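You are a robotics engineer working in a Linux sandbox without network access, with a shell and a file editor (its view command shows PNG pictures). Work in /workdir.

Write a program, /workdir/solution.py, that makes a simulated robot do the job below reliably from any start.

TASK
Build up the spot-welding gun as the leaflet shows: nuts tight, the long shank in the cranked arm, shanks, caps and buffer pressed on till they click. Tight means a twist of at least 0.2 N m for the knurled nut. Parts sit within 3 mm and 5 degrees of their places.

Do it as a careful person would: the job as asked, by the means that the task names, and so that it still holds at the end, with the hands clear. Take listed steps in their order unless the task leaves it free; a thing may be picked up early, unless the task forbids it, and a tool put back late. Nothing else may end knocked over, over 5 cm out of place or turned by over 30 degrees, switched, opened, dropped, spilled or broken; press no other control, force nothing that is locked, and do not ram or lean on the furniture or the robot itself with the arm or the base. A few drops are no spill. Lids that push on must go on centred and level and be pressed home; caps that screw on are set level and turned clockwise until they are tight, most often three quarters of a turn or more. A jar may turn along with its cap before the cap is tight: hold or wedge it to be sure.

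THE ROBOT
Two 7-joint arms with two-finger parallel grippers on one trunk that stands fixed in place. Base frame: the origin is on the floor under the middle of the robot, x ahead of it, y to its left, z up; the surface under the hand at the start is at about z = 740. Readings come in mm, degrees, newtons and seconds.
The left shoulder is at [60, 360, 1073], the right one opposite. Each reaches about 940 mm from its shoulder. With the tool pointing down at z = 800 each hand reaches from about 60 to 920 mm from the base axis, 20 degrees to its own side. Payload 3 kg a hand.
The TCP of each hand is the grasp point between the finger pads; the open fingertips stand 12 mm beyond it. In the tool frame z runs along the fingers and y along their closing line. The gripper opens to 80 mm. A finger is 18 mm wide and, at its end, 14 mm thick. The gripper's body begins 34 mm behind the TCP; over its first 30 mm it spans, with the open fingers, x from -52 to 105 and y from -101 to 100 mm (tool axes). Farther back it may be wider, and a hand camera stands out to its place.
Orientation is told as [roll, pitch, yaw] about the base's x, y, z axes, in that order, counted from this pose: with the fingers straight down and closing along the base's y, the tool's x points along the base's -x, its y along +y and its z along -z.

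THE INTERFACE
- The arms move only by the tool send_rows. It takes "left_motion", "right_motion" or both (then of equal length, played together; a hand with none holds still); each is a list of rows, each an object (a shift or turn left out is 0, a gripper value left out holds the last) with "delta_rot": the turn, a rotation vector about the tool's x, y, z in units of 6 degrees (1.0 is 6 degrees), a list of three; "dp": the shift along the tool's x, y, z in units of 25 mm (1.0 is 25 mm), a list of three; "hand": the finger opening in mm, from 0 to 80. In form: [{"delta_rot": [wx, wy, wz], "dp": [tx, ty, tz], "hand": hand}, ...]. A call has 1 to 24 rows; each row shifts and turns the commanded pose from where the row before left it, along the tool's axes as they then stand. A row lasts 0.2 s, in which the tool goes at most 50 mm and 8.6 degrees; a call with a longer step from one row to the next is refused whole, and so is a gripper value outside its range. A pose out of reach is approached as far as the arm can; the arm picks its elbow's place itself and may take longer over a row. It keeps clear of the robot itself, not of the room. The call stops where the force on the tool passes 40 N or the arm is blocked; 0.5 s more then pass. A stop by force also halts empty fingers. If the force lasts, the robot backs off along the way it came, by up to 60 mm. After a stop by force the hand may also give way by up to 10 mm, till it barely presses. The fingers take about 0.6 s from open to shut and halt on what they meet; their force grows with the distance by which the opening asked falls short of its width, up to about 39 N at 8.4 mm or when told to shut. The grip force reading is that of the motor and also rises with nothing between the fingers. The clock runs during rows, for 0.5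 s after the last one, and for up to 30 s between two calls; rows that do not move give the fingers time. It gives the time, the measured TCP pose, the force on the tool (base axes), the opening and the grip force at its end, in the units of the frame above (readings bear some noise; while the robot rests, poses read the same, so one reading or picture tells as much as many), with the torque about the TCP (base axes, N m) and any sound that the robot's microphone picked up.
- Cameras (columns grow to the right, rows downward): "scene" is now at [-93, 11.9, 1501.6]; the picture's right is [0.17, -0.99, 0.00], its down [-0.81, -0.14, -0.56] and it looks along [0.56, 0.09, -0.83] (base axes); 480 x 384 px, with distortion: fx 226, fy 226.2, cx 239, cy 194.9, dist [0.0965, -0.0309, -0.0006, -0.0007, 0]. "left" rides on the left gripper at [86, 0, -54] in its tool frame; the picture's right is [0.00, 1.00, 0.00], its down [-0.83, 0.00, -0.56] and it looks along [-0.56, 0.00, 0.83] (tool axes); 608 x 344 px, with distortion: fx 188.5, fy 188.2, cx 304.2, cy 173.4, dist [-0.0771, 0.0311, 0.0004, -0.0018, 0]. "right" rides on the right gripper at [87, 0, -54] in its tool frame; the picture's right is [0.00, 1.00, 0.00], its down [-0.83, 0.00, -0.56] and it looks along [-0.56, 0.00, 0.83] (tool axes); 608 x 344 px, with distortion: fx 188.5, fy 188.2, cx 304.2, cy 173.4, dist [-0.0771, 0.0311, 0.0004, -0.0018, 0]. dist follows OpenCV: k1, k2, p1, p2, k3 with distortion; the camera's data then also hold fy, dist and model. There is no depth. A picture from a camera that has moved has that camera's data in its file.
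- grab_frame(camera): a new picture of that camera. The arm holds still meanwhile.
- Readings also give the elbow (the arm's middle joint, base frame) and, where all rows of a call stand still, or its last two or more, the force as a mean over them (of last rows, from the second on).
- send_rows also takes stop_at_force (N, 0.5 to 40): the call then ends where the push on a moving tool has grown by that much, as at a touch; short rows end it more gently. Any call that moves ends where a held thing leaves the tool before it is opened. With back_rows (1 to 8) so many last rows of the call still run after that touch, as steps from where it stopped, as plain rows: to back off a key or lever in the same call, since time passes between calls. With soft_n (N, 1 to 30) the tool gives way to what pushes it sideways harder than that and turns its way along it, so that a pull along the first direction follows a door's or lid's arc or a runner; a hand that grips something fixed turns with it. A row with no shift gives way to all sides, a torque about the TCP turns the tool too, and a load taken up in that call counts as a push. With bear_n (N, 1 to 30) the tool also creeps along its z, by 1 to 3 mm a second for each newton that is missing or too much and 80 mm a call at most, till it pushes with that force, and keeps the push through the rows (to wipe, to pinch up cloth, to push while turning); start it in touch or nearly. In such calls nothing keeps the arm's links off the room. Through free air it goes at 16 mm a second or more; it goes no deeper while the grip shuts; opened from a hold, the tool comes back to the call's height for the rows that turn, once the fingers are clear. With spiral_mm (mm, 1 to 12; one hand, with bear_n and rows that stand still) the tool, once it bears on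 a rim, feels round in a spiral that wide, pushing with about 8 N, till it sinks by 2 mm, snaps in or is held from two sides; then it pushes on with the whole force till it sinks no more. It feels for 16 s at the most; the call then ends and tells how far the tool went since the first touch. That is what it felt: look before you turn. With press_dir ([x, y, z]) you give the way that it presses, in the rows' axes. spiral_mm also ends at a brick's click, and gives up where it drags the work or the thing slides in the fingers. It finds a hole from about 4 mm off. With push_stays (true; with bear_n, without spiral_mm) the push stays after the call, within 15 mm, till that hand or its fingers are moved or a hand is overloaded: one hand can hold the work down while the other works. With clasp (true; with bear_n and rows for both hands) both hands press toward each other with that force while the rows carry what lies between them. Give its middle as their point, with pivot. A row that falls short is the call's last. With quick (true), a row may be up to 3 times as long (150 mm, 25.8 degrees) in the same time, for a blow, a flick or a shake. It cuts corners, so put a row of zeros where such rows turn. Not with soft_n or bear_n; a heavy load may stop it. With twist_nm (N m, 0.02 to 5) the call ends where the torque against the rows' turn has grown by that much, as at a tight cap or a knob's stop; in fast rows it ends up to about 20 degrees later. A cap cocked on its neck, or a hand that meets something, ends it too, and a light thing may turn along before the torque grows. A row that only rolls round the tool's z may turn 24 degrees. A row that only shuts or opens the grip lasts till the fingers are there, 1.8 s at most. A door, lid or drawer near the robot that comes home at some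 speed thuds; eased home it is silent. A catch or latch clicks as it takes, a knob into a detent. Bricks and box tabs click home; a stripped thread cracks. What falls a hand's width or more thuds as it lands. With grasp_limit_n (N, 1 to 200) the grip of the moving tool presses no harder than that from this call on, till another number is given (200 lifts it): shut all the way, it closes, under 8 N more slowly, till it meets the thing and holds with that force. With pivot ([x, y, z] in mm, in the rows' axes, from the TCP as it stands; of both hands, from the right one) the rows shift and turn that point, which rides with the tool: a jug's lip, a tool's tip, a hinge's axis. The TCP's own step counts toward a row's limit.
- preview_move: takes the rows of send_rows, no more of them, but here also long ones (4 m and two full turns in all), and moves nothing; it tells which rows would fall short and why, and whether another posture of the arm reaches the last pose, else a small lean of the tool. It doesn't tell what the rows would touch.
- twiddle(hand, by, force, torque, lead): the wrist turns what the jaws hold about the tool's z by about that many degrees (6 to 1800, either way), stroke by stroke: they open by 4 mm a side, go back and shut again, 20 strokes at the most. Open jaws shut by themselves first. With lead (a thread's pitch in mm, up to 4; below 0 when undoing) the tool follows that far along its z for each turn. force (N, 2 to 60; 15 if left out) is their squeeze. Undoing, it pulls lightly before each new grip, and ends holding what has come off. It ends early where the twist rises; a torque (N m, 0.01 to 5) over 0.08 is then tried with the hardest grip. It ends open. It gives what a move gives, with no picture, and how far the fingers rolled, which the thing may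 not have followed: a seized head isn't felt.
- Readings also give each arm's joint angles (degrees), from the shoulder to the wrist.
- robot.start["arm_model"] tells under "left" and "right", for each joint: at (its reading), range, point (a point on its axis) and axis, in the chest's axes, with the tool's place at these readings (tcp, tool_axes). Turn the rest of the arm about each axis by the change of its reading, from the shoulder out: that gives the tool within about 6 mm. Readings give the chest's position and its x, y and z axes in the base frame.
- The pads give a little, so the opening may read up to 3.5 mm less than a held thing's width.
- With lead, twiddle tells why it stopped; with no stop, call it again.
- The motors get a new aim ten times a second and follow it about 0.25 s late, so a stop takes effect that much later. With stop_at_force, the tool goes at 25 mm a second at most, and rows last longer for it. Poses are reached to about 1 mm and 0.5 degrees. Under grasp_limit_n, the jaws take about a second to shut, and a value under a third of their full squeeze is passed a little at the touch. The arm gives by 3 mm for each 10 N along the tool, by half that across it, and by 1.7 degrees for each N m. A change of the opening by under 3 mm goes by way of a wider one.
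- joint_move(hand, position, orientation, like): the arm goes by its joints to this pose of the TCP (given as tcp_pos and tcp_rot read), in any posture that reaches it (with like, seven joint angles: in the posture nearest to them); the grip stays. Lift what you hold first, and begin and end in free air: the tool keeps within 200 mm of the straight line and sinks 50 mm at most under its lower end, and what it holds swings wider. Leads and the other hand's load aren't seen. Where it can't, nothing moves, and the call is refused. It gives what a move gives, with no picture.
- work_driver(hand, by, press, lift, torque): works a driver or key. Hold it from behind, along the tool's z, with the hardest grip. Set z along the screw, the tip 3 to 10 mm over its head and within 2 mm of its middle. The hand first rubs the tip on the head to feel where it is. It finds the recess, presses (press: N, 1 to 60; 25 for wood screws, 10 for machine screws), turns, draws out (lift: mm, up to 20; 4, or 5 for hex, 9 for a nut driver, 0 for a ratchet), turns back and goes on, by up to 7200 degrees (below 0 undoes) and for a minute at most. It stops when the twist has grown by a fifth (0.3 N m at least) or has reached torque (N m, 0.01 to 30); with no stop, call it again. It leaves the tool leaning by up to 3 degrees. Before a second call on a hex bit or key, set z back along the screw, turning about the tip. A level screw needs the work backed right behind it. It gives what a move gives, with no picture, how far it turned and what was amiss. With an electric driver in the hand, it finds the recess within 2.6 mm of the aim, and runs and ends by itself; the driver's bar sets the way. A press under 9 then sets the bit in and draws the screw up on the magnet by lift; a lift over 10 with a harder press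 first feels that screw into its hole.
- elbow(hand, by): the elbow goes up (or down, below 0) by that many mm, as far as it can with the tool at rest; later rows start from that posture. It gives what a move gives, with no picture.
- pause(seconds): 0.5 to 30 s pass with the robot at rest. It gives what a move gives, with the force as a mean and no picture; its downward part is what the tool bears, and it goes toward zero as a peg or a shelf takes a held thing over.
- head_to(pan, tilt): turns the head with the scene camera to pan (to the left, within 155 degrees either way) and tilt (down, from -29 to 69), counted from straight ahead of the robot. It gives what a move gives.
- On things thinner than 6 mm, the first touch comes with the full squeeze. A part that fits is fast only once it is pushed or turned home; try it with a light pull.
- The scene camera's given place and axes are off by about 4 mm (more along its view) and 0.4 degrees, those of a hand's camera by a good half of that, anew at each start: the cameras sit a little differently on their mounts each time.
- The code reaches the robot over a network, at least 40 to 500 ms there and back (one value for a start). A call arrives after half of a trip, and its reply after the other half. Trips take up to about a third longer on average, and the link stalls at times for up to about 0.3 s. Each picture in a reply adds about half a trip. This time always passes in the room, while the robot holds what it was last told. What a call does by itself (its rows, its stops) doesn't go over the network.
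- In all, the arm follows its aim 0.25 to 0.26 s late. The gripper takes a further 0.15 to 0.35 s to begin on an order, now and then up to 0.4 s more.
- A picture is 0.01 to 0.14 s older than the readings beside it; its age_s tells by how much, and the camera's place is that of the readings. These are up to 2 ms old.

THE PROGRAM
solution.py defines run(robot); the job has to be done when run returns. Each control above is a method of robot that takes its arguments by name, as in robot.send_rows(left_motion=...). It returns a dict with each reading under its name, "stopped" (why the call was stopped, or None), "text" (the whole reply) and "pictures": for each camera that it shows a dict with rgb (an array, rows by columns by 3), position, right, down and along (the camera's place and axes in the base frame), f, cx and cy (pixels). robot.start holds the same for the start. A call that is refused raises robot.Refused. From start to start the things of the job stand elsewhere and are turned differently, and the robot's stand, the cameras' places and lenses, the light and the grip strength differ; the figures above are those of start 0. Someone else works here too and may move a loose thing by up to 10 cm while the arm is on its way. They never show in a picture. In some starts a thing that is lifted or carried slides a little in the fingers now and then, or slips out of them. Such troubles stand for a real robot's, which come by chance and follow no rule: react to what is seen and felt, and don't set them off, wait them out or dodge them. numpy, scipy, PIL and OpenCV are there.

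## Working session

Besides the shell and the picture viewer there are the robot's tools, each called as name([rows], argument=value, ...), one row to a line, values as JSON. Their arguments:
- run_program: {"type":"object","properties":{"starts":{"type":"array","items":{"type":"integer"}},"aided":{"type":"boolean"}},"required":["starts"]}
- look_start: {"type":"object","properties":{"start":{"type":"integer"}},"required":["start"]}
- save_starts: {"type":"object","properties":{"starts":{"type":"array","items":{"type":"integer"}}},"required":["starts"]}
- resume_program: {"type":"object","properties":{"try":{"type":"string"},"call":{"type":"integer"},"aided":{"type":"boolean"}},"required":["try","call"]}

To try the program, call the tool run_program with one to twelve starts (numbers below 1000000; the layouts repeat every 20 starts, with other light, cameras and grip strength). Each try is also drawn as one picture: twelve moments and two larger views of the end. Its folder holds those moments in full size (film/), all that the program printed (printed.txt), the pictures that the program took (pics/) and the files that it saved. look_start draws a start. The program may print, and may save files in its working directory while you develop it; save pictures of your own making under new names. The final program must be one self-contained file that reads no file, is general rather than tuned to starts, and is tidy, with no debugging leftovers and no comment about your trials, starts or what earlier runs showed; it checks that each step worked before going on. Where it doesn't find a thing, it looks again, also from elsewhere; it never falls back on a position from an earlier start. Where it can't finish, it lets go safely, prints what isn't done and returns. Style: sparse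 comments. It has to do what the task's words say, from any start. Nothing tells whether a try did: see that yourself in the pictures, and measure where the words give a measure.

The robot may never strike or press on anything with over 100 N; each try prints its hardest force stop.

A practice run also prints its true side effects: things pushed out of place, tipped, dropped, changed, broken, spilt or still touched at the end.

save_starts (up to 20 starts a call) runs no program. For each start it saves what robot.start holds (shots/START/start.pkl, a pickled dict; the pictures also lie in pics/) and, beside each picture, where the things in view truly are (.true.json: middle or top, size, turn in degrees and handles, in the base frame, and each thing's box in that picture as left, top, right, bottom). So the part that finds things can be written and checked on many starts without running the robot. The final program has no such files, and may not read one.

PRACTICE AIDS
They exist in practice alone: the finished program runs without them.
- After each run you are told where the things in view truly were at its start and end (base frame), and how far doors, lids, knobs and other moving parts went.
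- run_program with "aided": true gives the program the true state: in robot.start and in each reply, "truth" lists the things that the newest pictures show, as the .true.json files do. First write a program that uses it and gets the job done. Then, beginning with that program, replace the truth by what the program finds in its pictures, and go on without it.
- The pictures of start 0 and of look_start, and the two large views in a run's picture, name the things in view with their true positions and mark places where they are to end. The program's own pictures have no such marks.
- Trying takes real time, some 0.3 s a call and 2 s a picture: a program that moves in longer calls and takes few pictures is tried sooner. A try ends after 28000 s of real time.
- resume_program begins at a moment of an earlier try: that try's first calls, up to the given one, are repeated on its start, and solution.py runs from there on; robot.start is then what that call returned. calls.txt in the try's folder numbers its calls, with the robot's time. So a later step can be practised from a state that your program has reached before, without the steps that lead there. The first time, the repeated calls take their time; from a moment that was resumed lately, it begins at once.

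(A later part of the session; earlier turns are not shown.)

```bash
cd /workdir && python lg.py 019 | grep -v "^ !search\|^ !set_down\|^ !unwind\|relay.*short shank" | sed -E 's/ <T[^>]*>//g; s/forgot \[\] //; s/ missing \[\]//; s/'"'"'//g' | cut -c1-175 | awk '/^STEP/{s=$0; next} /^ !review 3 .*found \[short shank/{next} {if(s){print s; s=""} print}' | head -330
```

```text
== 019_start64
SURVEY gun [496.2 88.9 739.7] cpu 68
STEP 0 straight arm t83.0 pic20
 !review 3 last p25 found [clamp plate [701.6 574.3 744.8] t0]
STEP 5 sleeve t510.8 pic45
 !seen [49, 50, 51] h-0.9 q0.41 
STEP 7 large bush t638.3 pic56
 !push calls 32 at [0.5 0.6 3.3] drop 3 misses [0.5 -0.1] [] pitch 0
STEP 9 pin t775.9 pic68
 !review 3 last p74 found [pin [359.6 100.3 759.1] t0]
 !take failed
STEP 18 cap t1733.7 pic113
 !reseat short shank 4:15.3 15:15.3 [snap, pop, snap]
STEP 19 cap t1836.8 pic117
 !reseat long shank 4:15.3 15:15.1 [snap, pop, snap]
STEP 20 check
 !seen [126, 127] h1.0 q0.83 
END calls 1249 pics 127 sim 2008.0 real 3250 cpu 157 MB 265
== 019_start65
SURVEY gun [546.1 190.0 739.0] cpu 65
STEP 0 straight arm t90.3 pic20
 !review 3 last p25 found [side plate [350.3 74.3 744.6] t0]
STEP 6 cranked arm t600.8 pic50
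 !push failed calls 45 at [0.5 0.1 43.6] drop 0 misses [0.3 -0.2] [-1.5 0.0] [-0.8 0.5] [1.1 1.0] [-0.8 -1.7] [1.0 -1.8] [-0.4 1.4] [1.3 -0.8] [-1.6 1.5] [] pitch 1
 !hold p54 0.51/0.67 [0.0 -3.0 7.2] [-1.2 -2.0 -8.9] 
 !push failed calls 16 at [0.3 0.3 26.1] drop 0 misses  [] pitch 3
 !travel failed left [725.1 647.4 810.1] [726.9 647.8 978.5] stopped in row 21 (left hand): the held thing left the tool; the commanded pose is now the measured one
 !review 3 last p58 found [] missing [cranked arm]
 !review 8 last p63 found [] missing [cranked arm]
 !review 26 last p81 found [cranked arm [680.5 589.2 767.2] t90]
 choose 14.1 drag left [11.5 27.7] True cranked arm [680.5 589.2 767.2] t90 5s
 !review 3 last p85 found [cranked arm [701.0 624.8 759.9] t0]
 !push failed calls 40 at [-0.3 -2.4 52.3] drop 0 misses [-0.3 0.2] [1.3 -0.6] [1.5 0.8] [-0.8 -0.4] [-0.2 -1.6] [0.4 1.4] [-1.1 1.2] [-1.9 0.6] [-1.8 -1.0] [] pitch 0
 !hold p89 0.97/0.54 [1.0 -1.9 1.6] [0.3 -3.2 -6.7] 
 !push failed calls 21 at [0.1 0.2 5.5] drop 0 misses  [] pitch 4
 !review 3 last p93 found [cranked arm [702.2 651.0 760.0] t0]
 !hold p96 1.05/0.55 [2.5 -1.0 1.4] [0.6 -4.8 -9.7] 
 !hold p97 0.97/0.55 [-0.1 -0.1 2.9] [0.1 -2.1 -0.7] 
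STEP 7 large bush t1126.0 pic99
 choose 9.2 relay L31/0 y-89 large bush [526.4 4.0 751.3] t73 14s
 !review 3 last p104 found [large bush [325.5 -100.1 751.7] t0]
 !push calls 32 at [0.4 0.7 3.4] drop 3 misses [1.2 0.2] [] pitch 0
STEP 17 long shank t2166.5 pic150
 !push calls 22 at [0.8 0.7 -1.5] drop 0 misses [-0.2 0.0] [snap] pitch 0
STEP 19 cap t2293.8 pic157
 !reseat long shank 4:15.4 15:14.9 [snap, pop]
 !reseat long shank 4:15.4 15:15.3 [snap, pop, snap]
STEP 20 check
 !seen [166, 167] h1.5 q0.84 
 !press pin [snap, pop, snap]
 !seen [168, 169] h1.1 q0.85 
END calls 1553 pics 169 sim 2580.9 real 4116 cpu 251 MB 295
== 019_start66
SURVEY gun [545.9 90.1 740.7] cpu 63
STEP 6 cranked arm t652.1 pic44
 !review 3 last p48 found [cranked arm [361.7 606.9 761.0] t0]
 !take failed
STEP 7 large bush t751.5 pic53
 !push failed calls 63 at [-0.1 -0.2 20.5] drop 3 misses [0.5 0.1] [-0.1 0.4] [0.2 0.0] [0.2 0.1] [0.1 -0.1] [0.1 -0.0] [-0.3 0.0] [-0.4 -0.2] [0.2 -0.1] [] pitch 0
 !review 3 last p63 found [large bush [325.4 48.7 752.1] t0]
 !push calls 32 at [0.0 -0.1 3.5] drop 3 misses [0.3 -0.1] [] pitch 0
STEP 10 side plate t1207.7 pic80
 choose 7.4 drag left [-42.4 42.4] True side plate [373.9 134.4 746.1] t0 7s
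 !review 3 last p84 found [side plate [331.3 176.4 745.2] t0]
STEP 13 shunt t1697.5 pic96
 !hold p100 1.04/0.74 [-0.0 -0.0 -3.8] [-3.8 -1.5 0.1] 
 !not true [-0.2 -0.1 7.4]
 !review 3 last p103 found [shunt [351.2 50.3 748.3] t0]
STEP 20 check
 !seen [136, 137] h0.9 q0.83 
END calls 1326 pics 137 sim 2603.5 real 3845 cpu 177 MB 265
== 019_start67
SURVEY gun [745.9 240.7 740.0] cpu 71
STEP 5 sleeve t532.4 pic40
 choose 31.6 relay L-10/-7 y8 sleeve [862.9 147.3 750.1] t89 21s
 !review 3 last p44 found [sleeve [865.0 228.1 750.4] t80]
 !take failed
 choose 30.6 relay L-2/-17 y19 sleeve [865.0 228.1 750.4] t80 26s
 !review 3 last p49 found [sleeve [554.0 50.8 749.7] t89]
STEP 6 cranked arm t732.2 pic53
 !travel failed left [779.0 298.7 886.2] [572.1 577.1 838.3] None
 !bring failed gap 0.0
 !review 3 last p58 found [cranked arm [566.7 600.8 760.2] t0]
STEP 7 large bush t826.0 pic63
 !push failed calls 65 at [-0.2 0.1 20.4] drop 3 misses [0.4 0.1] [0.4 0.3] [-0.1 0.4] [-0.0 0.3] [0.2 0.2] [0.1 0.2] [0.3 0.3] [-0.1 0.3] [0.0 0.2] [] pitch 0
 !review 3 last p73 found [large bush [549.2 148.2 752.1] t0]
 !push failed calls 62 at [0.2 -0.0 20.6] drop 3 misses [0.6 0.0] [-0.0 0.2] [0.0 -0.0] [-0.7 0.3] [-0.3 0.1] [-0.1 -0.0] [0.1 -0.0] [0.0 -0.0] [0.3 0.1] [] pitch 1
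 !review 3 last p83 found [large bush [549.7 149.2 752.0] t0]
 !push failed calls 66 at [-0.4 -0.0 20.3] drop 3 misses [-0.2 0.2] [-0.2 0.2] [-0.2 0.2] [-0.1 0.2] [0.0 0.3] [0.1 0.3] [0.0 0.2] [0.1 0.0] [-0.0 -0.0] [] pitch 0
 !review 3 last p93 found [large bush [550.0 148.8 752.0] t0]
STEP 15 nut t2201.8 pic131
 choose 11.6 relay R40/0 y-178 nut [897.4 -88.1 747.2] t0 8s
 !travel failed right [546.8 151.3 779.8] [892.7 -87.2 875.3] stopped in row 5 (right hand): the held thing left the tool; the commanded pose is now the measured one
 !review 3 last p136 found [nut [883.3 -86.1 747.3] t0]
 choose 9.9 relay R35/0 y-170 nut [883.3 -86.1 747.3] t0 7s
 !review 3 last p141 found [nut [549.2 153.2 747.3] t0]
 !push failed calls 48 at [-1.6 0.4 16.8] drop 0 misses [0.5 -0.2] [-0.6 0.2] [0.2 1.3] [-0.4 -1.5] [1.8 0.9] [0.7 -1.2] [-1.4 -0.4] [-0.5 1.6] [0.9 -0.2] [] pitch 0
 !push failed calls 60 at [-1.6 0.2 16.5] drop 0 misses [0.6 -0.1] [-0.4 0.2] [-0.7 -1.1] [0.3 1.1] [0.5 0.3] [-0.0 -0.4] [-0.1 -1.2] [-1.8 0.6] [-1.7 0.1] [] pitch 1
 !review 3 last p148 found [nut [562.6 142.6 747.2] t0]
STEP 18 cap t2803.5 pic161
 !reseat short shank 4:15.7 15:14.8 [snap, pop]
 !TOO LONG
END calls 1721 pics 166 sim 3001.1 real 4512 cpu 320 MB 266
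== 019_start68
SURVEY gun [645.8 190.0 740.4] missing [buffer] cpu 65
STEP 3 buffer t408.7 pic33
 !review 3 last p36 found [] missing [buffer]
 !review 8 last p41 found [] missing [buffer]
 !review 26 last p59 found [buffer [827.0 -58.0 750.1] t0]
STEP 4 washer t617.7 pic62
 !travel failed left [647.4 190.2 857.3] [649.6 188.2 874.2] stopped in row 21 (left hand): the held thing left the tool; the commanded pose is now the measured one
 !bring failed gap 0.0
 !review 3 last p67 found [washer [661.3 160.9 763.2] t0]
 choose 34.9 drag left [13.9 5.7] True washer [661.3 160.9 763.2] t0 5s
 !review 3 last p71 found [washer [675.2 165.8 763.1] t0]
STEP 5 sleeve t772.4 pic75
 !review 3 last p79 found [sleeve [812.3 -185.8 755.0] t0]
 !take failed
STEP 7 large bush t946.8 pic88
 choose 7.6 relay R-9/0 y-267 large bush [646.6 2.7 752.0] t73 12s
 !review 3 last p93 found [large bush [447.6 102.0 752.2] t0]
 !push calls 49 at [-0.2 0.2 3.5] drop 3 misses [0.9 0.4] [-0.1 0.3] [0.3 0.3] [-0.1 0.1] [] pitch 0
STEP 10 side plate t1251.9 pic111
 choose 7.4 drag left [-60.0 0.0] True side plate [474.1 233.1 746.3] t0 8s
 !review 3 last p115 found [side plate [427.1 233.1 745.3] t0]
STEP 13 shunt t1694.9 pic127
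 !hold p130 2.30/0.71 [3.1 -1.1 -0.3] [0.3 0.1 -3.8] 
 !push calls 20 at [-0.8 0.5 2.4] drop 0 misses [-0.5 0.8] [] pitch 0
 !not true [0.3 0.4 4.0]
 !review 3 last p134 found [shunt [448.8 148.6 748.4] t0]
STEP 18 cap t2387.1 pic160
 !reseat short shank 4:15.6 15:14.8 [snap, pop]
STEP 20 check
 !seen [172, 173] h-1.0 q0.56 
END calls 1436 pics 173 sim 2630.8 real 3879 cpu 251 MB 270
== 019_start69
SURVEY gun [546.7 90.5 739.8] cpu 65
STEP 0 straight arm t88.4 pic20
 !review 3 last p25 found [nut [372.9 -151.2 747.1] t0]
STEP 10 side plate t884.7 pic73
 choose 8.4 drag right [-83.1 34.4] True side plate [387.8 95.0 745.1] t0 6s
 !review 3 last p77 found [side plate [381.4 98.3 745.1] t0]
 choose 7.8 drag right [-60.0 0.0] True side plate [381.4 98.3 745.1] t0 6s
 !review 3 last p81 found [side plate [322.0 98.8 744.8] t0]
STEP 13 shunt t1372.0 pic93
 !hold p96 1.49/0.72 [1.9 0.8 -1.6] [2.5 -0.7 2.0] 
STEP 18 cap t1923.1 pic121
 !reseat short shank 4:15.5 15:15.6 [snap, pop]
 !reseat short shank 4:15.6 15:15.0 [snap, pop, snap]
STEP 20 check
 !seen [133, 134] h1.0 q0.81 
END calls 1351 pics 134 sim 2197.7 real 3484 cpu 189 MB 265
== 019_start70
SURVEY gun [646.2 239.0 740.3] cpu 67
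STEP 0 straight arm t95.7 pic20
 !review 3 last p25 found [nut [449.5 -149.8 747.3] t0]
 !review 3 last p29 found [straight arm [457.5 453.7 750.4] t0]
 !take failed
 !push calls 37 at [-2.2 0.8 0.2] drop 0 misses [-0.1 0.3] [0.3 -1.0] [1.2 -0.2] [] pitch 1
STEP 7 large bush t692.3 pic58
 choose 5.7 relay R0/0 y15 large bush [739.7 -124.4 752.3] t0 9s
 !review 3 last p63 found [large bush [423.7 147.9 752.2] t0]
 !push calls 32 at [0.7 0.4 2.7] drop 3 misses [0.9 0.4] [] pitch 0
STEP 10 side plate t934.0 pic78
 choose 8.1 drag right [-60.0 0.0] True side plate [492.7 162.1 745.9] t0 6s
 !review 3 last p82 found [side plate [433.8 162.6 745.7] t0]
STEP 13 shunt t1358.2 pic94
 choose 7.0 drag left [-31.8 31.8] True shunt [687.9 440.6 747.6] t0 6s
 !review 3 last p98 found [shunt [657.3 472.9 747.6] t0]
STEP 18 cap t1968.2 pic125
 !reseat short shank 4:15.8 15:15.1 [snap, pop]
STEP 19 cap t2083.2 pic130
 !reseat long shank 4:15.7 15:15.2 [snap, pop]
 !reseat long shank 4:15.4 15:15.1 [snap, pop, snap]
STEP 20 check
 !seen [139, 140] h1.5 q0.80 
 !press pin [snap, pop, snap]
 !seen [141, 142] h1.6 q0.81 
 !press pin [snap, pop, snap]
END calls 1426 pics 142 sim 2396.0 real 3921 cpu 217 MB 267
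== 019_start71
SURVEY gun [496.6 139.5 739.1] missing [clamp plate] cpu 65
STEP 1 clamp plate t192.8 pic25
 !review 3 last p28 found [] missing [clamp plate]
 !review 8 last p33 found [] missing [clamp plate]
 !review 26 last p51 found [] missing [clamp plate]
 !review 44 last p69 found [] missing [clamp plate]
END calls 194 pics 69 sim 425.7 real 804 cpu 136 MB 350
== 019_start72
SURVEY gun [596.8 139.6 740.0] cpu 65
STEP 0 straight arm t94.9 pic20
 !review 3 last p25 found [side plate [723.7 600.8 745.3] t0]
 !review 3 last p29 found [straight arm [446.7 222.8 750.6] t0]
 !take failed
STEP 12 nut t1170.2 pic84
 !seen [88, 89, 90] h1.1 q0.76 
STEP 13 shunt t1341.7 pic90
 !push calls 35 at [0.1 0.4 1.8] drop 0 misses [0.3 0.1] [0.2 0.6] [-0.7 -0.6] [0.5 -0.8] [-1.4 0.5] [] pitch 1
STEP 19 cap t1999.8 pic120
 !reseat long shank 4:15.6* 15:14.9 [snap, pop, snap]
STEP 20 check
 !seen [128, 129] h1.7 q0.80 
 !press pin [snap, pop, snap]
 !seen [130, 131] h0.9 q0.78 
END calls 1291 pics 131 sim 2165.6 real 3394 cpu 174 MB 265
== 019_start73
SURVEY gun [646.1 88.8 739.9] cpu 64
STEP 0 straight arm t99.7 pic20
 !review 3 last p25 found [clamp plate [699.6 574.1 745.1] t0]
STEP 10 side plate t942.4 pic70
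 choose 7.7 drag right [-60.0 0.0] True side plate [480.8 77.5 745.4] t0 8s
 !review 3 last p74 found [side plate [421.0 77.5 745.0] t0]
STEP 18 cap t1965.8 pic112
 !reseat short shank 4:15.6 15:15.0 [snap, pop]
 !reseat short shank 4:15.7 15:15.6 [snap, pop]
 !reseat long shank 4:15.6* 15:15.0 [snap, pop, pop, snap]
 !reseat short shank 4:15.7 15:15.2 [snap, pop, pop, snap, snap]
STEP 19 cap t2337.5 pic119
 !reseat long shank 4:15.6 15:15.1 [snap, pop, snap]
STEP 20 check
 !seen [127, 128] h0.6 q0.85 
END calls 1415 pics 128 sim 2517.6 real 3900 cpu 167 MB 265
== 019_start74
SURVEY gun [495.2 189.1 740.1] cpu 68
STEP 13 shunt t1237.3 pic77
 !push calls 43 at [-0.1 0.0 2.1] drop 0 misses [-0.2 0.5] [-0.6 -0.9] [2.0 -0.4] [-0.1 0.8] [0.9 -1.2] [] pitch 2
 !hold p81 0.57/0.77 [-16.7 1.8 3.4] [1.5 1.4 -19.6] 
 !not true [-1.0 28.8 -0.6]
 !review 3 last p84 found [shunt [286.4 37.1 747.8] t0]
STEP 19 cap t2027.5 pic114
 !reseat long shank 4:15.5 15:14.9 [snap, pop]
 !reseat long shank 4:15.3 15:14.8 [snap, pop, snap]
STEP 20 check
 !seen [123, 124] h1.4 q0.83 
END calls 1362 pics 124 sim 2298.5 real 3813 cpu 172 MB 266
== 019_start75
SURVEY gun [546.6 40.3 739.7] cpu 64
STEP 5 sleeve t492.3 pic40
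 !review 3 last p44 found [sleeve [321.9 -248.8 755.1] t0]
 !take failed
STEP 6 cranked arm t596.6 pic48
 !review 3 last p53 found [side plate [350.9 74.9 744.9] t0]
STEP 7 large bush t691.9 pic58
 !push calls 33 at [-0.0 0.2 3.5] drop 3 misses [0.4 0.3] [] pitch 0
STEP 12 nut t1139.8 pic83
 !seen [87, 88, 89] h1.0 q0.77 
STEP 13 shunt t1299.9 pic89
 !push calls 28 at [-1.7 0.5 3.6] drop 0 misses [-0.4 1.0] [0.1 -0.6] [0.2 -0.3] [] pitch 1
 !hold p93 0.56/0.73 [-2.4 0.4 0.7] [-0.6 3.9 2.6] 
 !not true [-1.8 -3.7 -1.7]
 !review 3 last p96 found [shunt [349.9 2.4 747.6] t0]
STEP 14 nut t1441.7 pic101
 !travel failed left [492.7 16.6 853.0] [369.5 -276.0 874.3] None
 !bring failed gap 0.1
 !review 3 last p106 found [nut [353.6 -278.4 747.1] t0]
STEP 20 check
 !seen [140, 141] h0.3 q0.70 
END calls 1316 pics 141 sim 2232.3 real 3500 cpu 172 MB 266
```

```bash
cd /workdir && ls && wc -l src/*.py && cat build.sh && ls runs 2>/dev/null | tail -20
```

```text
__pycache__
acc.py
acc2.py
ba.py
bak
build.sh
c1.py
c2.py
c3.py
cal0.pkl
ch.py
com.py
com2.py
dev.py
drops.py
dry.py
e1.py
e2.py
fake.py
fix.pkl
g1.py
g2.py
g3.py
g4.py
g5.py
g6.py
g7.py
hook.py
lay.py
lg.py
m.py
mb.py
mc.py
mc0.txt
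mc1.txt
o0
o0.old
o1
o1.old
pics
plan_view.py
plot.py
post.py
pr.py
prof.out
replay.out
replay.py
runs
rv.py
s1.py
s2.py
s3.pkl
s3.py
s4.py
s5.py
s6.py
s7.py
s8.py
s9.py
sh2.py
shots
shunt.pkl
solution.py
sp.py
src
start0
sub.py
sv.py
t.py
tl.py
top.py
tp.py
tr.py
up.py
v
x1.py
x10.py
x2.py
x3.py
x4.py
x5.py
x6.py
x7.py
x8.py
x9.py
xh.py
xlib.py
   262 src/a_geom.py
   115 src/b_model.py
   181 src/c_view.py
   232 src/d_arm.py
   521 src/e_plan.py
    42 src/f_move.py
   109 src/g_find.py
   285 src/h_parts.py
    53 src/k_steps.py
   168 src/m_job.py
   161 src/n_hands.py
   485 src/p_fit.py
  2614 total
cat src/[a-y]_*.py > solution.py; [ "$1" = final ] || cat hook.py $1 >> solution.py; python -m py_compile solution.py && wc -l solution.py
018_start62
018_start63
019_start64
019_start65
019_start66
019_start67
019_start68
019_start69
019_start70
019_start71
019_start72
019_start73
019_start74
019_start75
f0
f10
f13
f2
f3
f6
```

```bash
cd /workdir && cat src/g_find.py src/h_parts.py
```

```text
# ---------------------------------------------------------------- finding things

HUES = {'red': (0, 13), 'copper': (37, 13), 'brass': (76, 13), 'green': (137, 22)}


def ramp(v, low, high):
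    return np.clip((v - low) / (high - low), 0, 1)


def bench_colour(views):
    P = level_grid(300, 850, -450, 700, BENCH_LEVEL, 10).reshape(-1, 3)
    colours = np.vstack([v.sample(v.project(P[v.sees(P)])) for v in views if v.sees(P).any()])
    blueness = np.log(colours[:, 2] + 4) - np.log(colours[:, 0] + 4)
    return np.median(colours[blueness > np.percentile(blueness, 60)], 0)


def paint_maps(view, paints):
    """How well each pixel matches each paint, with the bench's blue as the white balance."""
    r, g, b = np.log((view.img + 4) / (view.balance + 4).astype(np.float32)).transpose(2, 0, 1)
    light, u, v = (r + g + b) / 3, r - g - 0.14, g - b - 0.135
    strength, hue = ramp(np.hypot(u, v), 0.12, 0.26), np.degrees(np.arctan2(v, u))
    blue = ramp(-(u + v) * 0.707, 0.05, 0.13) * (1 - ramp(np.abs(u - v), 0.12, 0.25))
    neutral = (1 - blue) * (1 - strength)
    maps = {'bench': blue, 'steel': neutral, 'grey': neutral, 'black': neutral * ramp(-light, -0.1, 0.15),
            'white': neutral * ramp(light, 0.3, 0.6), 'silver': neutral * ramp(light, -0.1, 0.3)}
    if 'grey' in paints and view.expected is not None:
        shaded = ramp(cv2.dilate(light, np.ones((31, 31))) - light, 0.2, 0.45)
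        maps['grey'] = neutral * np.where(view.expected == PAINTS.index('bench'), 1, shaded)
    for paint in set(paints) & set(HUES):
        maps[paint] = strength * np.exp(-0.5 * (wrap(hue - HUES[paint][0]) / HUES[paint][1]) ** 4)
    return np.dstack([maps[paint] for paint in paints]).astype(np.float32)


def probe_search(views, probes, poses):
    """The pose at which groups of points (paint, weight, points) fall best on their paints."""
    total = np.zeros(len(poses))
    for view in views:
        maps = paint_maps(view, [paint for paint, _, _ in probes])
        placed = inv(view.T) @ poses
        for k, (_, weight, P) in enumerate(probes):
            uv = view.pixels((P @ placed[:, :3, :3].transpose(0, 2, 1) + placed[:, None, :3, 3]).astype(np.float32))
            total += weight * np.where(view.holds(uv), view.sample(uv, maps[..., k].copy()), 0.3).mean(1)
    return poses[total.argmax()]


def pose_grid(centre, reach, step, turns):
    offsets = level_grid(-reach[0], reach[0], -reach[1], reach[1], 0, step).reshape(-1, 3)
    poses = np.repeat([centre @ turn(Z, a) for a in turns], len(offsets), 0)
    poses[:, :3, 3] += np.tile(offsets, (len(turns), 1))
    return poses


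def rim(x0, x1, y0, y1, z=0, spacing=25):
    return outline_mark([(x0, y0, z), (x1, y0, z), (x1, y1, z), (x0, y1, z)], spacing)[0]


def leaflet_points(u, t):
    return np.array([(a, 162 * b, 263 * b) for a in u for b in t])


GUN_PROBES = [('steel', 1, rim(-138, 160, -114, 79, 9)), ('bench', 1, rim(-156, 180, -133, 98)),
              ('copper', 0.4, np.array([(x, -100, 35) for x in range(-30, 75, 12)] + [(x, -54, 55) for x in (32, 55, 75)]))]
TRAY_PROBES = [('white', 1, rim(-88, 88, -87, 87, 8)), ('white', -1, rim(-104, 104, -103, 103, 4)),
               ('copper', 0.3, np.array([(x, y, 16) for x in CRADLES for y in (-65, -57)]))]
LEAFLET_PROBES = [('white', 1, np.vstack([leaflet_points(range(-200, 201, 25), [0.02]),
                                          leaflet_points((-205, 205), np.arange(0.05, 1, 0.1))])),
                  ('white', -1, np.vstack([leaflet_points(range(-200, 201, 25), [-0.04]),
                                           leaflet_points((-224, 224), np.arange(0.05, 1, 0.1))]))]


def coarse_pose(views, probes, guess, reach, turns):
    T = probe_search(views, probes, pose_grid(guess, reach, 12, range(-turns, turns + 1, 6)))
    return probe_search(views, probes, pose_grid(T, (12, 12), 3, np.arange(-6, 6.1, 1.5)))


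def find_fixtures(views):
    gun = coarse_pose(views, GUN_PROBES, at(620, 100, BENCH_LEVEL, -90), (300, 300), 24)
    tray = coarse_pose(views, TRAY_PROBES, gun @ shift(330, 0, 0), (200, 180), 30)
    leaflet = coarse_pose(views, LEAFLET_PROBES, gun @ shift(-40, 160, 0), (90, 200), 24)
    return gun, tray, leaflet


def calibrate(views, gun, tray, reaches=(8, 6, 4, 3, 2)):
    """Fits the camera's seat on the hand together with the poses of gun and tray."""
    def poses(x):
        return twist(x[:6]), gun @ at(*x[6:10]), tray @ at(x[10], x[11], x[8], x[12])

    def scene(x):
        mount, gun, tray = poses(x)
        return [(v, v.given @ mount, shape, T) for v in views for shape, T in ((GUN, gun), (TRAY, tray))]

    mount, gun, tray = poses(align(scene, (2, 2, 3, 0.2, 0.2, 0.2, 9, 9, 0.3, 3, 9, 9, 3), reaches))
    for view in views:
        view.T = view.given @ mount
    return mount, gun, tray


def closer_pose(views, probes, T):
    return probe_search(views, probes, pose_grid(T, (28, 28), 4, range(-6, 7, 2)))


def best_of_neighbours(views, shape, T):
    """Guards against a fit that has caught on edges which run beside the right ones."""
    for axis in (X, Y, X):
        poses = [fit(views, shape, T @ shift(way * axis), (3, 3, 0, 0, 0, 1), (3, 2, 1.5)) for way in range(-16, 17, 4)]
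        T = max(poses, key=lambda T: edge_score(views, shape, T)[0])
    return T


# The paints in front of which each paint does not show.
HIDDEN_BY = {'copper': ['copper'], 'brass': ['brass'], 'red': ['red'], 'green': ['green'], 'black': ['black', 'grey'],
             'grey': ['grey', 'black', 'silver', 'steel'], 'silver': ['grey', 'silver', 'steel', 'white']}
BORES = {'sleeve': 6, 'washer': 6, 'large bush': 6, 'small bush': 4.2, 'nut': 4.2}
CELL = 4


def paints_of(shape):
    return sorted({s.paint for s in shape.solids} & set(HIDDEN_BY))


def evidence(view, paints):
    """For each paint and pixel: whether it shows, and whether it could be told from the known things there."""
    telling = [~np.isin(view.expected, [PAINTS.index(p) for p in HIDDEN_BY[paint] + [None]]) for paint in paints]
    telling = np.dstack([cv2.erode(t.astype(np.float32), np.ones((5, 5))) for t in telling])
    return paint_maps(view, paints), telling


def bench_outline(views):
    """The bench top, as a solid over all the ground that the pictures show in its colour."""
    P = level_grid(100, 1200, -800, 1000, BENCH_LEVEL, 8)
    votes = np.zeros(P.shape[:2], np.float32)
    for view in views:
        ok = view.sees(P.reshape(-1, 3)).reshape(votes.shape) & (norm(P - view.eye) < 600)
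        votes[ok] += view.sample(view.project(P[ok]), paint_maps(view, ['bench'])[..., 0]) - 0.5
    solid = cv2.morphologyEx((votes > 0.2).astype(np.uint8), cv2.MORPH_OPEN, np.ones((4, 4)))
    _, labels, stats, _ = cv2.connectedComponentsWithStats(solid)
    return Solid(prism(P[np.isin(labels, np.flatnonzero(stats[1:, 4] > 400) + 1)][:, :2], 0, 2000), edges=False)


class Volume:
    """Cells of the space over the bench, each with the pictures' agreement that a paint is there."""

    def __init__(self, views, paints, outline, centre, reach, height):
        low = np.maximum(centre - reach, outline.points.min(0))
        high = np.minimum(centre + reach, outline.points.max(0))
        ground = level_grid(low[0], high[0], low[1], high[1], BENCH_LEVEL + CELL / 2, CELL)
        self.size = (*ground.shape[:2], height // CELL)
        ground = ground.reshape(-1, 3).astype(np.float32)
        self.P = (ground[:, None] + CELL * np.outer(range(self.size[2]), Z).astype(np.float32)).reshape(-1, 3)
        over_bench = np.concatenate([outline.distance(rows) < 0 for rows in np.array_split(ground, 20)])
        doubt, weight = np.zeros((2, len(paints), len(self.P)), np.float32)
        for view in views:
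            shows, telling = (maps.transpose(2, 0, 1).copy() for maps in evidence(view, paints))
            for columns in np.array_split(np.flatnonzero(over_bench & (norm(ground - view.eye) < 420)), 12):
                index = (columns[:, None] * self.size[2] + np.arange(self.size[2])).ravel()
                uv, distance = view.project(self.P[index]), norm(self.P[index] - view.eye)
                ok = view.holds(uv) & (distance < np.minimum(view.sample(uv, view.depth) + 2, 400))
                index, uv, nearness = index[ok], uv[ok], (200 / distance[ok]) ** 2
                for k in range(len(paints)):
                    w = view.sample(uv, telling[k]) * nearness
                    doubt[k, index] += w * (1 - view.sample(uv, shows[k]))
                    weight[k, index] += w
        self.cells = {paint: np.exp(-3 * d / (w + 1e-3)) * w / (w + 0.1) for paint, d, w in zip(paints, doubt, weight)}

    def remove(self, part):
        ground = self.P[::self.size[2]] * (1, 1, 0)
        near = np.flatnonzero(norm((ground - part.centre)[:, :2]) < part.shape.radius + 8)
        distance = np.min([part.shape.distance(apply(inv(part.pose), ground[near] + z * Z)) for z in (part.floor + 4, part.centre[2])], 0)
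        for cells in self.cells.values():
            cells.reshape(len(ground), -1)[near[distance < 7]] = 0

    def matches(self, name, rotation):
        """The scores and places at which the part, so turned, fills cells of its paints and has none around it."""
        groups = template(name, rotation)
        paint, inside, _ = groups[0]
        anchor = inside[norm(inside - inside.mean(0)).argmin()]
        strides = np.array([self.size[1] * self.size[2], self.size[2], 1])
        index = np.flatnonzero(self.cells[paint] > 0.4)
        level = index % self.size[2] - anchor[2]
        ok = (level >= 0) & (level + max(g[1][:, 2].max() for g in groups) < self.size[2])
        index, score = index[ok], -0.01 * level[ok]
        for paint, inside, around in groups:
            for probes, weight in ((inside, 1), (around, -1)):
                offsets = (probes - anchor) @ strides
                score += weight / len(groups) / len(probes) * sum(self.cells[paint].take(index + k, mode='clip') for k in offsets)
        return score, self.P[index] - CELL * (anchor + Z / 2)


def standing(name, rotation):
    """The part's pose, so turned, with its middle over the origin and its lowest point at zero."""
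    shape, T = SHAPES[name], turn(Z, rotation[1]) @ turn(X, rotation[0])
    return shift(*-apply(T, shape.centre)[:2], -apply(T, shape.points)[:, 2].min()) @ T


@functools.cache
def template(name, rotation):
    shape, T = SHAPES[name], standing(name, rotation)
    corners = apply(T, shape.points) / CELL
    low, high = np.floor(corners.min(0) - (2, 2, 0)).astype(int), np.ceil(corners.max(0) + (3, 3, 0)).astype(int)
    cells = np.indices(high - low).reshape(3, -1).T + low
    P = apply(inv(T), (cells + Z / 2) * CELL)
    distances = np.array([s.distance(P) for s in shape.solids])
    groups = []
    for paint in paints_of(shape):
        own = distances[[s.paint == paint for s in shape.solids]].min(0)
        inside = cells[(own < 0.5) & (norm(P[:, :2]) >= BORES.get(name, 0))]
        around = cells[(own < 8) & (distances.min(0) > 3.5) & (cells[:, 2] >= inside[:, 2].min()) & (cells[:, 2] <= inside[:, 2].max())]
        groups.append((paint, *(np.random.default_rng(0).permutation(c)[:70] for c in (inside, around))))
    return groups


def rotations(name, tilts):
    yaws = range(0, 360, 20) if name in ROUND else range(0, 180 if name in TWO_WAY else 360, 5)
    return [(tilt, yaw) for tilt in tilts for yaw in ((0,) if name in ROUND and tilt % 180 == 0 else yaws)]


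def candidates(volume, name, tilts, count):
    """The likeliest poses of a part: for each of a few places, the best of each way to lie there."""
    found = []
    for rotation in rotations(name, tilts):
        score, places = volume.matches(name, rotation)
        for _ in range(count):
            if len(score) and score.max() > 0.15:
                k = score.argmax()
                found.append((score[k], rotation, places[k]))
                score[norm((places - places[k])[:, :2]) < 18] = 0
    found.sort(key=lambda f: -f[0])
    for _ in range(count):
        here = [f for f in found if norm((f[2] - found[0][2])[:2]) < 18]
        found = found and [f for f in found if norm((f[2] - found[0][2])[:2]) >= 18]
        taken = []
        for score, (tilt, yaw), place in here:
            alike = [y for t, y in taken if t == tilt]
            if score > here[0][0] - 0.3 and len(alike) < 2 and all(abs(wrap(y - yaw)) > 70 for y in alike):
                taken.append((tilt, yaw))
                yield shift(place) @ standing(name, (tilt, yaw))


def rested(bench, part):
    """The part's pose brought onto each surface under it that is near enough to bear it."""
    levels = [level for level in bench.levels_under(part.centre) if abs(level - part.floor) < 10]
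    return [on_bench(part.shape, part.pose, level) for level in levels] or [part.pose]


def nearest_views(views, point, count):
    seeing = [v for v in views if v.sees((point + 10 * unit(v.eye - point))[None], border=8)[0]]
    return sorted(seeing, key=lambda v: norm(v.eye - point))[:count]


def paint_scorer(views, shape, near, margin):
    """Rates poses near one: the share of the part's outline with its paint on the inside, less that with it outside too."""
    paints, windows = paints_of(shape), []
    for view in views:
        uv = view.project(apply(near, shape.points))
        low, high = (np.clip(corner, 0, view.size).astype(int) for corner in (uv.min(0) - margin, uv.max(0) + margin + 1))
        if (high - low).min() >= 8:
            window = view.window(low, high)
            shows, telling = evidence(window, paints)
            telling *= window.depth[..., None] > norm(apply(near, shape.centre) - view.eye) - shape.radius / 3
            windows.append((view, low, (shows * telling).transpose(2, 0, 1).copy(), telling.transpose(2, 0, 1).copy()))
    ends = np.cumsum([len(s.points) for s in shape.solids])[:-1]

    def score(T):
        total, count = 6.0, 12.0
        for view, low, shows, telling in windows:
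            masks = np.zeros((len(shape.solids), *shows.shape[1:]), np.uint8)
            corners = ((view.project(apply(T, shape.points)) - low) * 8).astype(np.int32)
            for mask, points in zip(masks, np.split(corners, ends)):
                cv2.fillConvexPoly(mask, cv2.convexHull(points), 1, shift=3)
            clear = 1 - cv2.dilate(masks.max(0), np.ones((3, 3)))
            for k, paint in enumerate(paints):
                own = masks[[s.paint == paint for s in shape.solids]].max(0)
                inside, outside = cv2.erode(own, np.ones((3, 3))) > 0, cv2.dilate(own, np.ones((11, 11))) * clear > 0
                total += shows[k][inside].sum()
                count += telling[k][inside].sum() + shows[k][outside].sum()
        return total / count
    return score


def match(views, shape, T):
    return np.sqrt(edge_score(views, shape, T)[0]) * paint_scorer(views, shape, T, 8)(T)


def refined(views, name, T, doubt):
    """The pose that fits the pictures best near T, and how well it fits."""
    shape = SHAPES[name]
    upright = name in ROUND and abs(T[2, 2]) > 0.95
    spread = (doubt, doubt, 0.3, 0, 0, 0 if upright else doubt * 90 / shape.radius)
    T = fit(views, shape, T, spread, (5, 3, 2, 1.5) if doubt > 2 else (2.5, 1.5, 1.5))
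    return T, match(views, shape, T)


def leaning(views, name, T):
    """The same for a part that may lean in any way."""
    shape = SHAPES[name]
    painted, P = paint_scorer(views, shape, T, 28), shape.points - shape.centre
    swings = np.array([min(260 / norm(sideways(P, axis)).max(), 18) for axis in (X, Y, Z)]) * (1, 1, name not in ROUND)

    def varied(T, v):
        return T @ shift(shape.centre) @ twist(v * (2, 2, 2, *swings)) @ shift(-shape.centre)

    T = climb(lambda T: -painted(T), T, varied, 160)[1]
    T = fit(views, shape, T, (2, 2, 2, *swings / 2), (4, 3, 2, 1.5), about=T @ shift(shape.centre))
    return T, match(views, shape, T)


def height_seen(views, shape, seat, top):
    """How well the pictures show the part on the axis of its seat, at most so far up, and its pose there."""
    options = []
    for height in np.arange(0, top + 4, 4):
        pose = fit(views, shape, seat @ shift(0, 0, height), (0.3, 0.3, 2, 0, 0, 0), (3, 2, 1.5), about=seat)
        options.append((match(views, shape, pose) + 0.05 * (height == 0), pose))
    return max(options, key=lambda o: o[0])


def sleeve_outlines(bench, views):
    """The grey sleeve does not stand out from the gun's steel by its paint. Gives the poses there whose outlines fall best on edges."""
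    P = np.vstack([level_grid(-145, 170, -122, 87, z, 2.5).reshape(-1, 3) for z in (18.8, 30.3, 81.8)])
    P = apply(bench.gun, P[np.abs(GUN.distance(P) - 9.5) < 1])
    yaws = np.arange(0, 180, 10)
    scores, weight = np.zeros((len(P), len(yaws))), np.ones((len(P), 1))
    for view in sorted(views, key=lambda v: norm(v.eye - P.mean(0)))[:5]:
        slopes = np.dstack(np.gradient(np.log(view.img.mean(2) + 4))[::-1])
        slopes[cv2.morphologyEx(view.depth, cv2.MORPH_GRADIENT, np.ones((5, 5))) > 8] = 0
        seen = view.sees(P)
        weight[seen] += 1
        for k, axis in enumerate(map(across, yaws) if seen.any() else ()):
            side, sides = unit(np.cross(axis, P[seen] - view.eye)), []
            for out, along in ((9.8 * side, 15 * axis), (-9.8 * side, 15 * axis), (15 * axis, 9.8 * side), (-15 * axis, 9.8 * side)):
                uv = view.project(P[seen] + out + np.linspace(-0.8, 0.8, 5)[:, None, None] * np.atleast_2d(along))
                normal = unit(uv[-1] - uv[0])[:, ::-1] * (1, -1)
                sides.append(ramp(np.abs((view.sample(uv, slopes) * normal).sum(2)), 0.01, 0.05).mean(0))
            scores[seen, k] += np.sqrt(sides[0] * sides[1]) + (sides[2] + sides[3]) / 4
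    scores /= weight
    for _ in range(6):
        i, k = np.unravel_index(scores.argmax(), scores.shape)
        scores[norm(P - P[i]) < 12] = 0
        yield shift(P[i] - 9.8 * Z) @ standing('sleeve', (90, yaws[k] + 90))


def sightings(volume, views, bench, name, count, fallen):
    """The poses in which the pictures may show such a part, each with its quality."""
    found, shape, step, tilts = [], SHAPES[name], bench.step, RESTS.get(name, (0,))

    def near(T):
        return nearest_views(views, apply(T, shape.centre), 4)

    def note(pose, quality, bonus):
        part = Part(name, pose)
        if bench.admits(part):
            found.append((quality + bonus - 0.05 * min(sum(norm(part.centre - p) < 12 for p in bench.empty_grabs), 2), part))

    if step and step.name == name:
        quality, pose = height_seen(near(bench.seat(step)), shape, bench.seat(step), step.gates[0])
        found.append((quality + 0.05, Part(name, pose)))
    for T in [T for guess in candidates(volume, name, tilts, count) for T in rested(bench, Part(name, guess))]:
        for swing in ((0,) if name in ROUND else (0, 7, -7)) if near(T) else ():
            note(*refined(near(T), name, turned_about(T, apply(T, shape.centre), Z, swing), 3), 0.05 * (T[2, 2] > 0.99))
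    if fallen and all(quality < 0.75 for quality, _ in found):
        for T in itertools.islice(candidates(volume, name, {*tilts, *((45, 90, 135) if name in ROUND else (-30, 30))}, 2), 14):
            if len(near(T)) > 1:
                note(*leaning(near(T), name, T), -0.07)
        for T in sleeve_outlines(bench, views) if name == 'sleeve' else ():
            if len(near(T)) > 1:
                T = refined(near(T), name, T, 3)[0]
                note(T, edge_score(near(T), shape, T)[0], 0)
    return found


def identify(bench, views, names, centre, reach, fallen=False, sure=0):
    """Looks for the named parts among what the bench's known things do not explain; the surest go first."""
    for view in views:
        view.expect(bench.things())
    paints = sorted({paint for name in names for paint in paints_of(SHAPES[name])})
    volume = Volume(views, paints, bench.outline, centre, reach, 112 if fallen else 48)
    names, parts = list(names), []

    @functools.cache
    def seen(name, _known):
        # Shadows look much like the grey sleeve.
        places = 9 if name == 'sleeve' else names.count(name) + 2 if name in ROUND else 1
        return sightings(volume, views, bench, name, places, fallen)

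    for needed, large in ((0.5, True), (0.7, False), (0.6, False), (0.52, False), (0.42, True), (0.45, False)):
        found = [f for name in set(names) if (name not in ROUND) == large and needed >= sure for f in seen(name, len(parts))]
        for quality, part in sorted(found, key=lambda f: -f[0]):
            if quality > needed and part.name in names and not any(part.overlaps(other) for other in parts):
                part.pose = refined(nearest_views(views, part.centre, 7), part.name, part.pose, 3)[0]
                parts.append(part)
                names.remove(part.name)
                volume.remove(part)
    return parts
```

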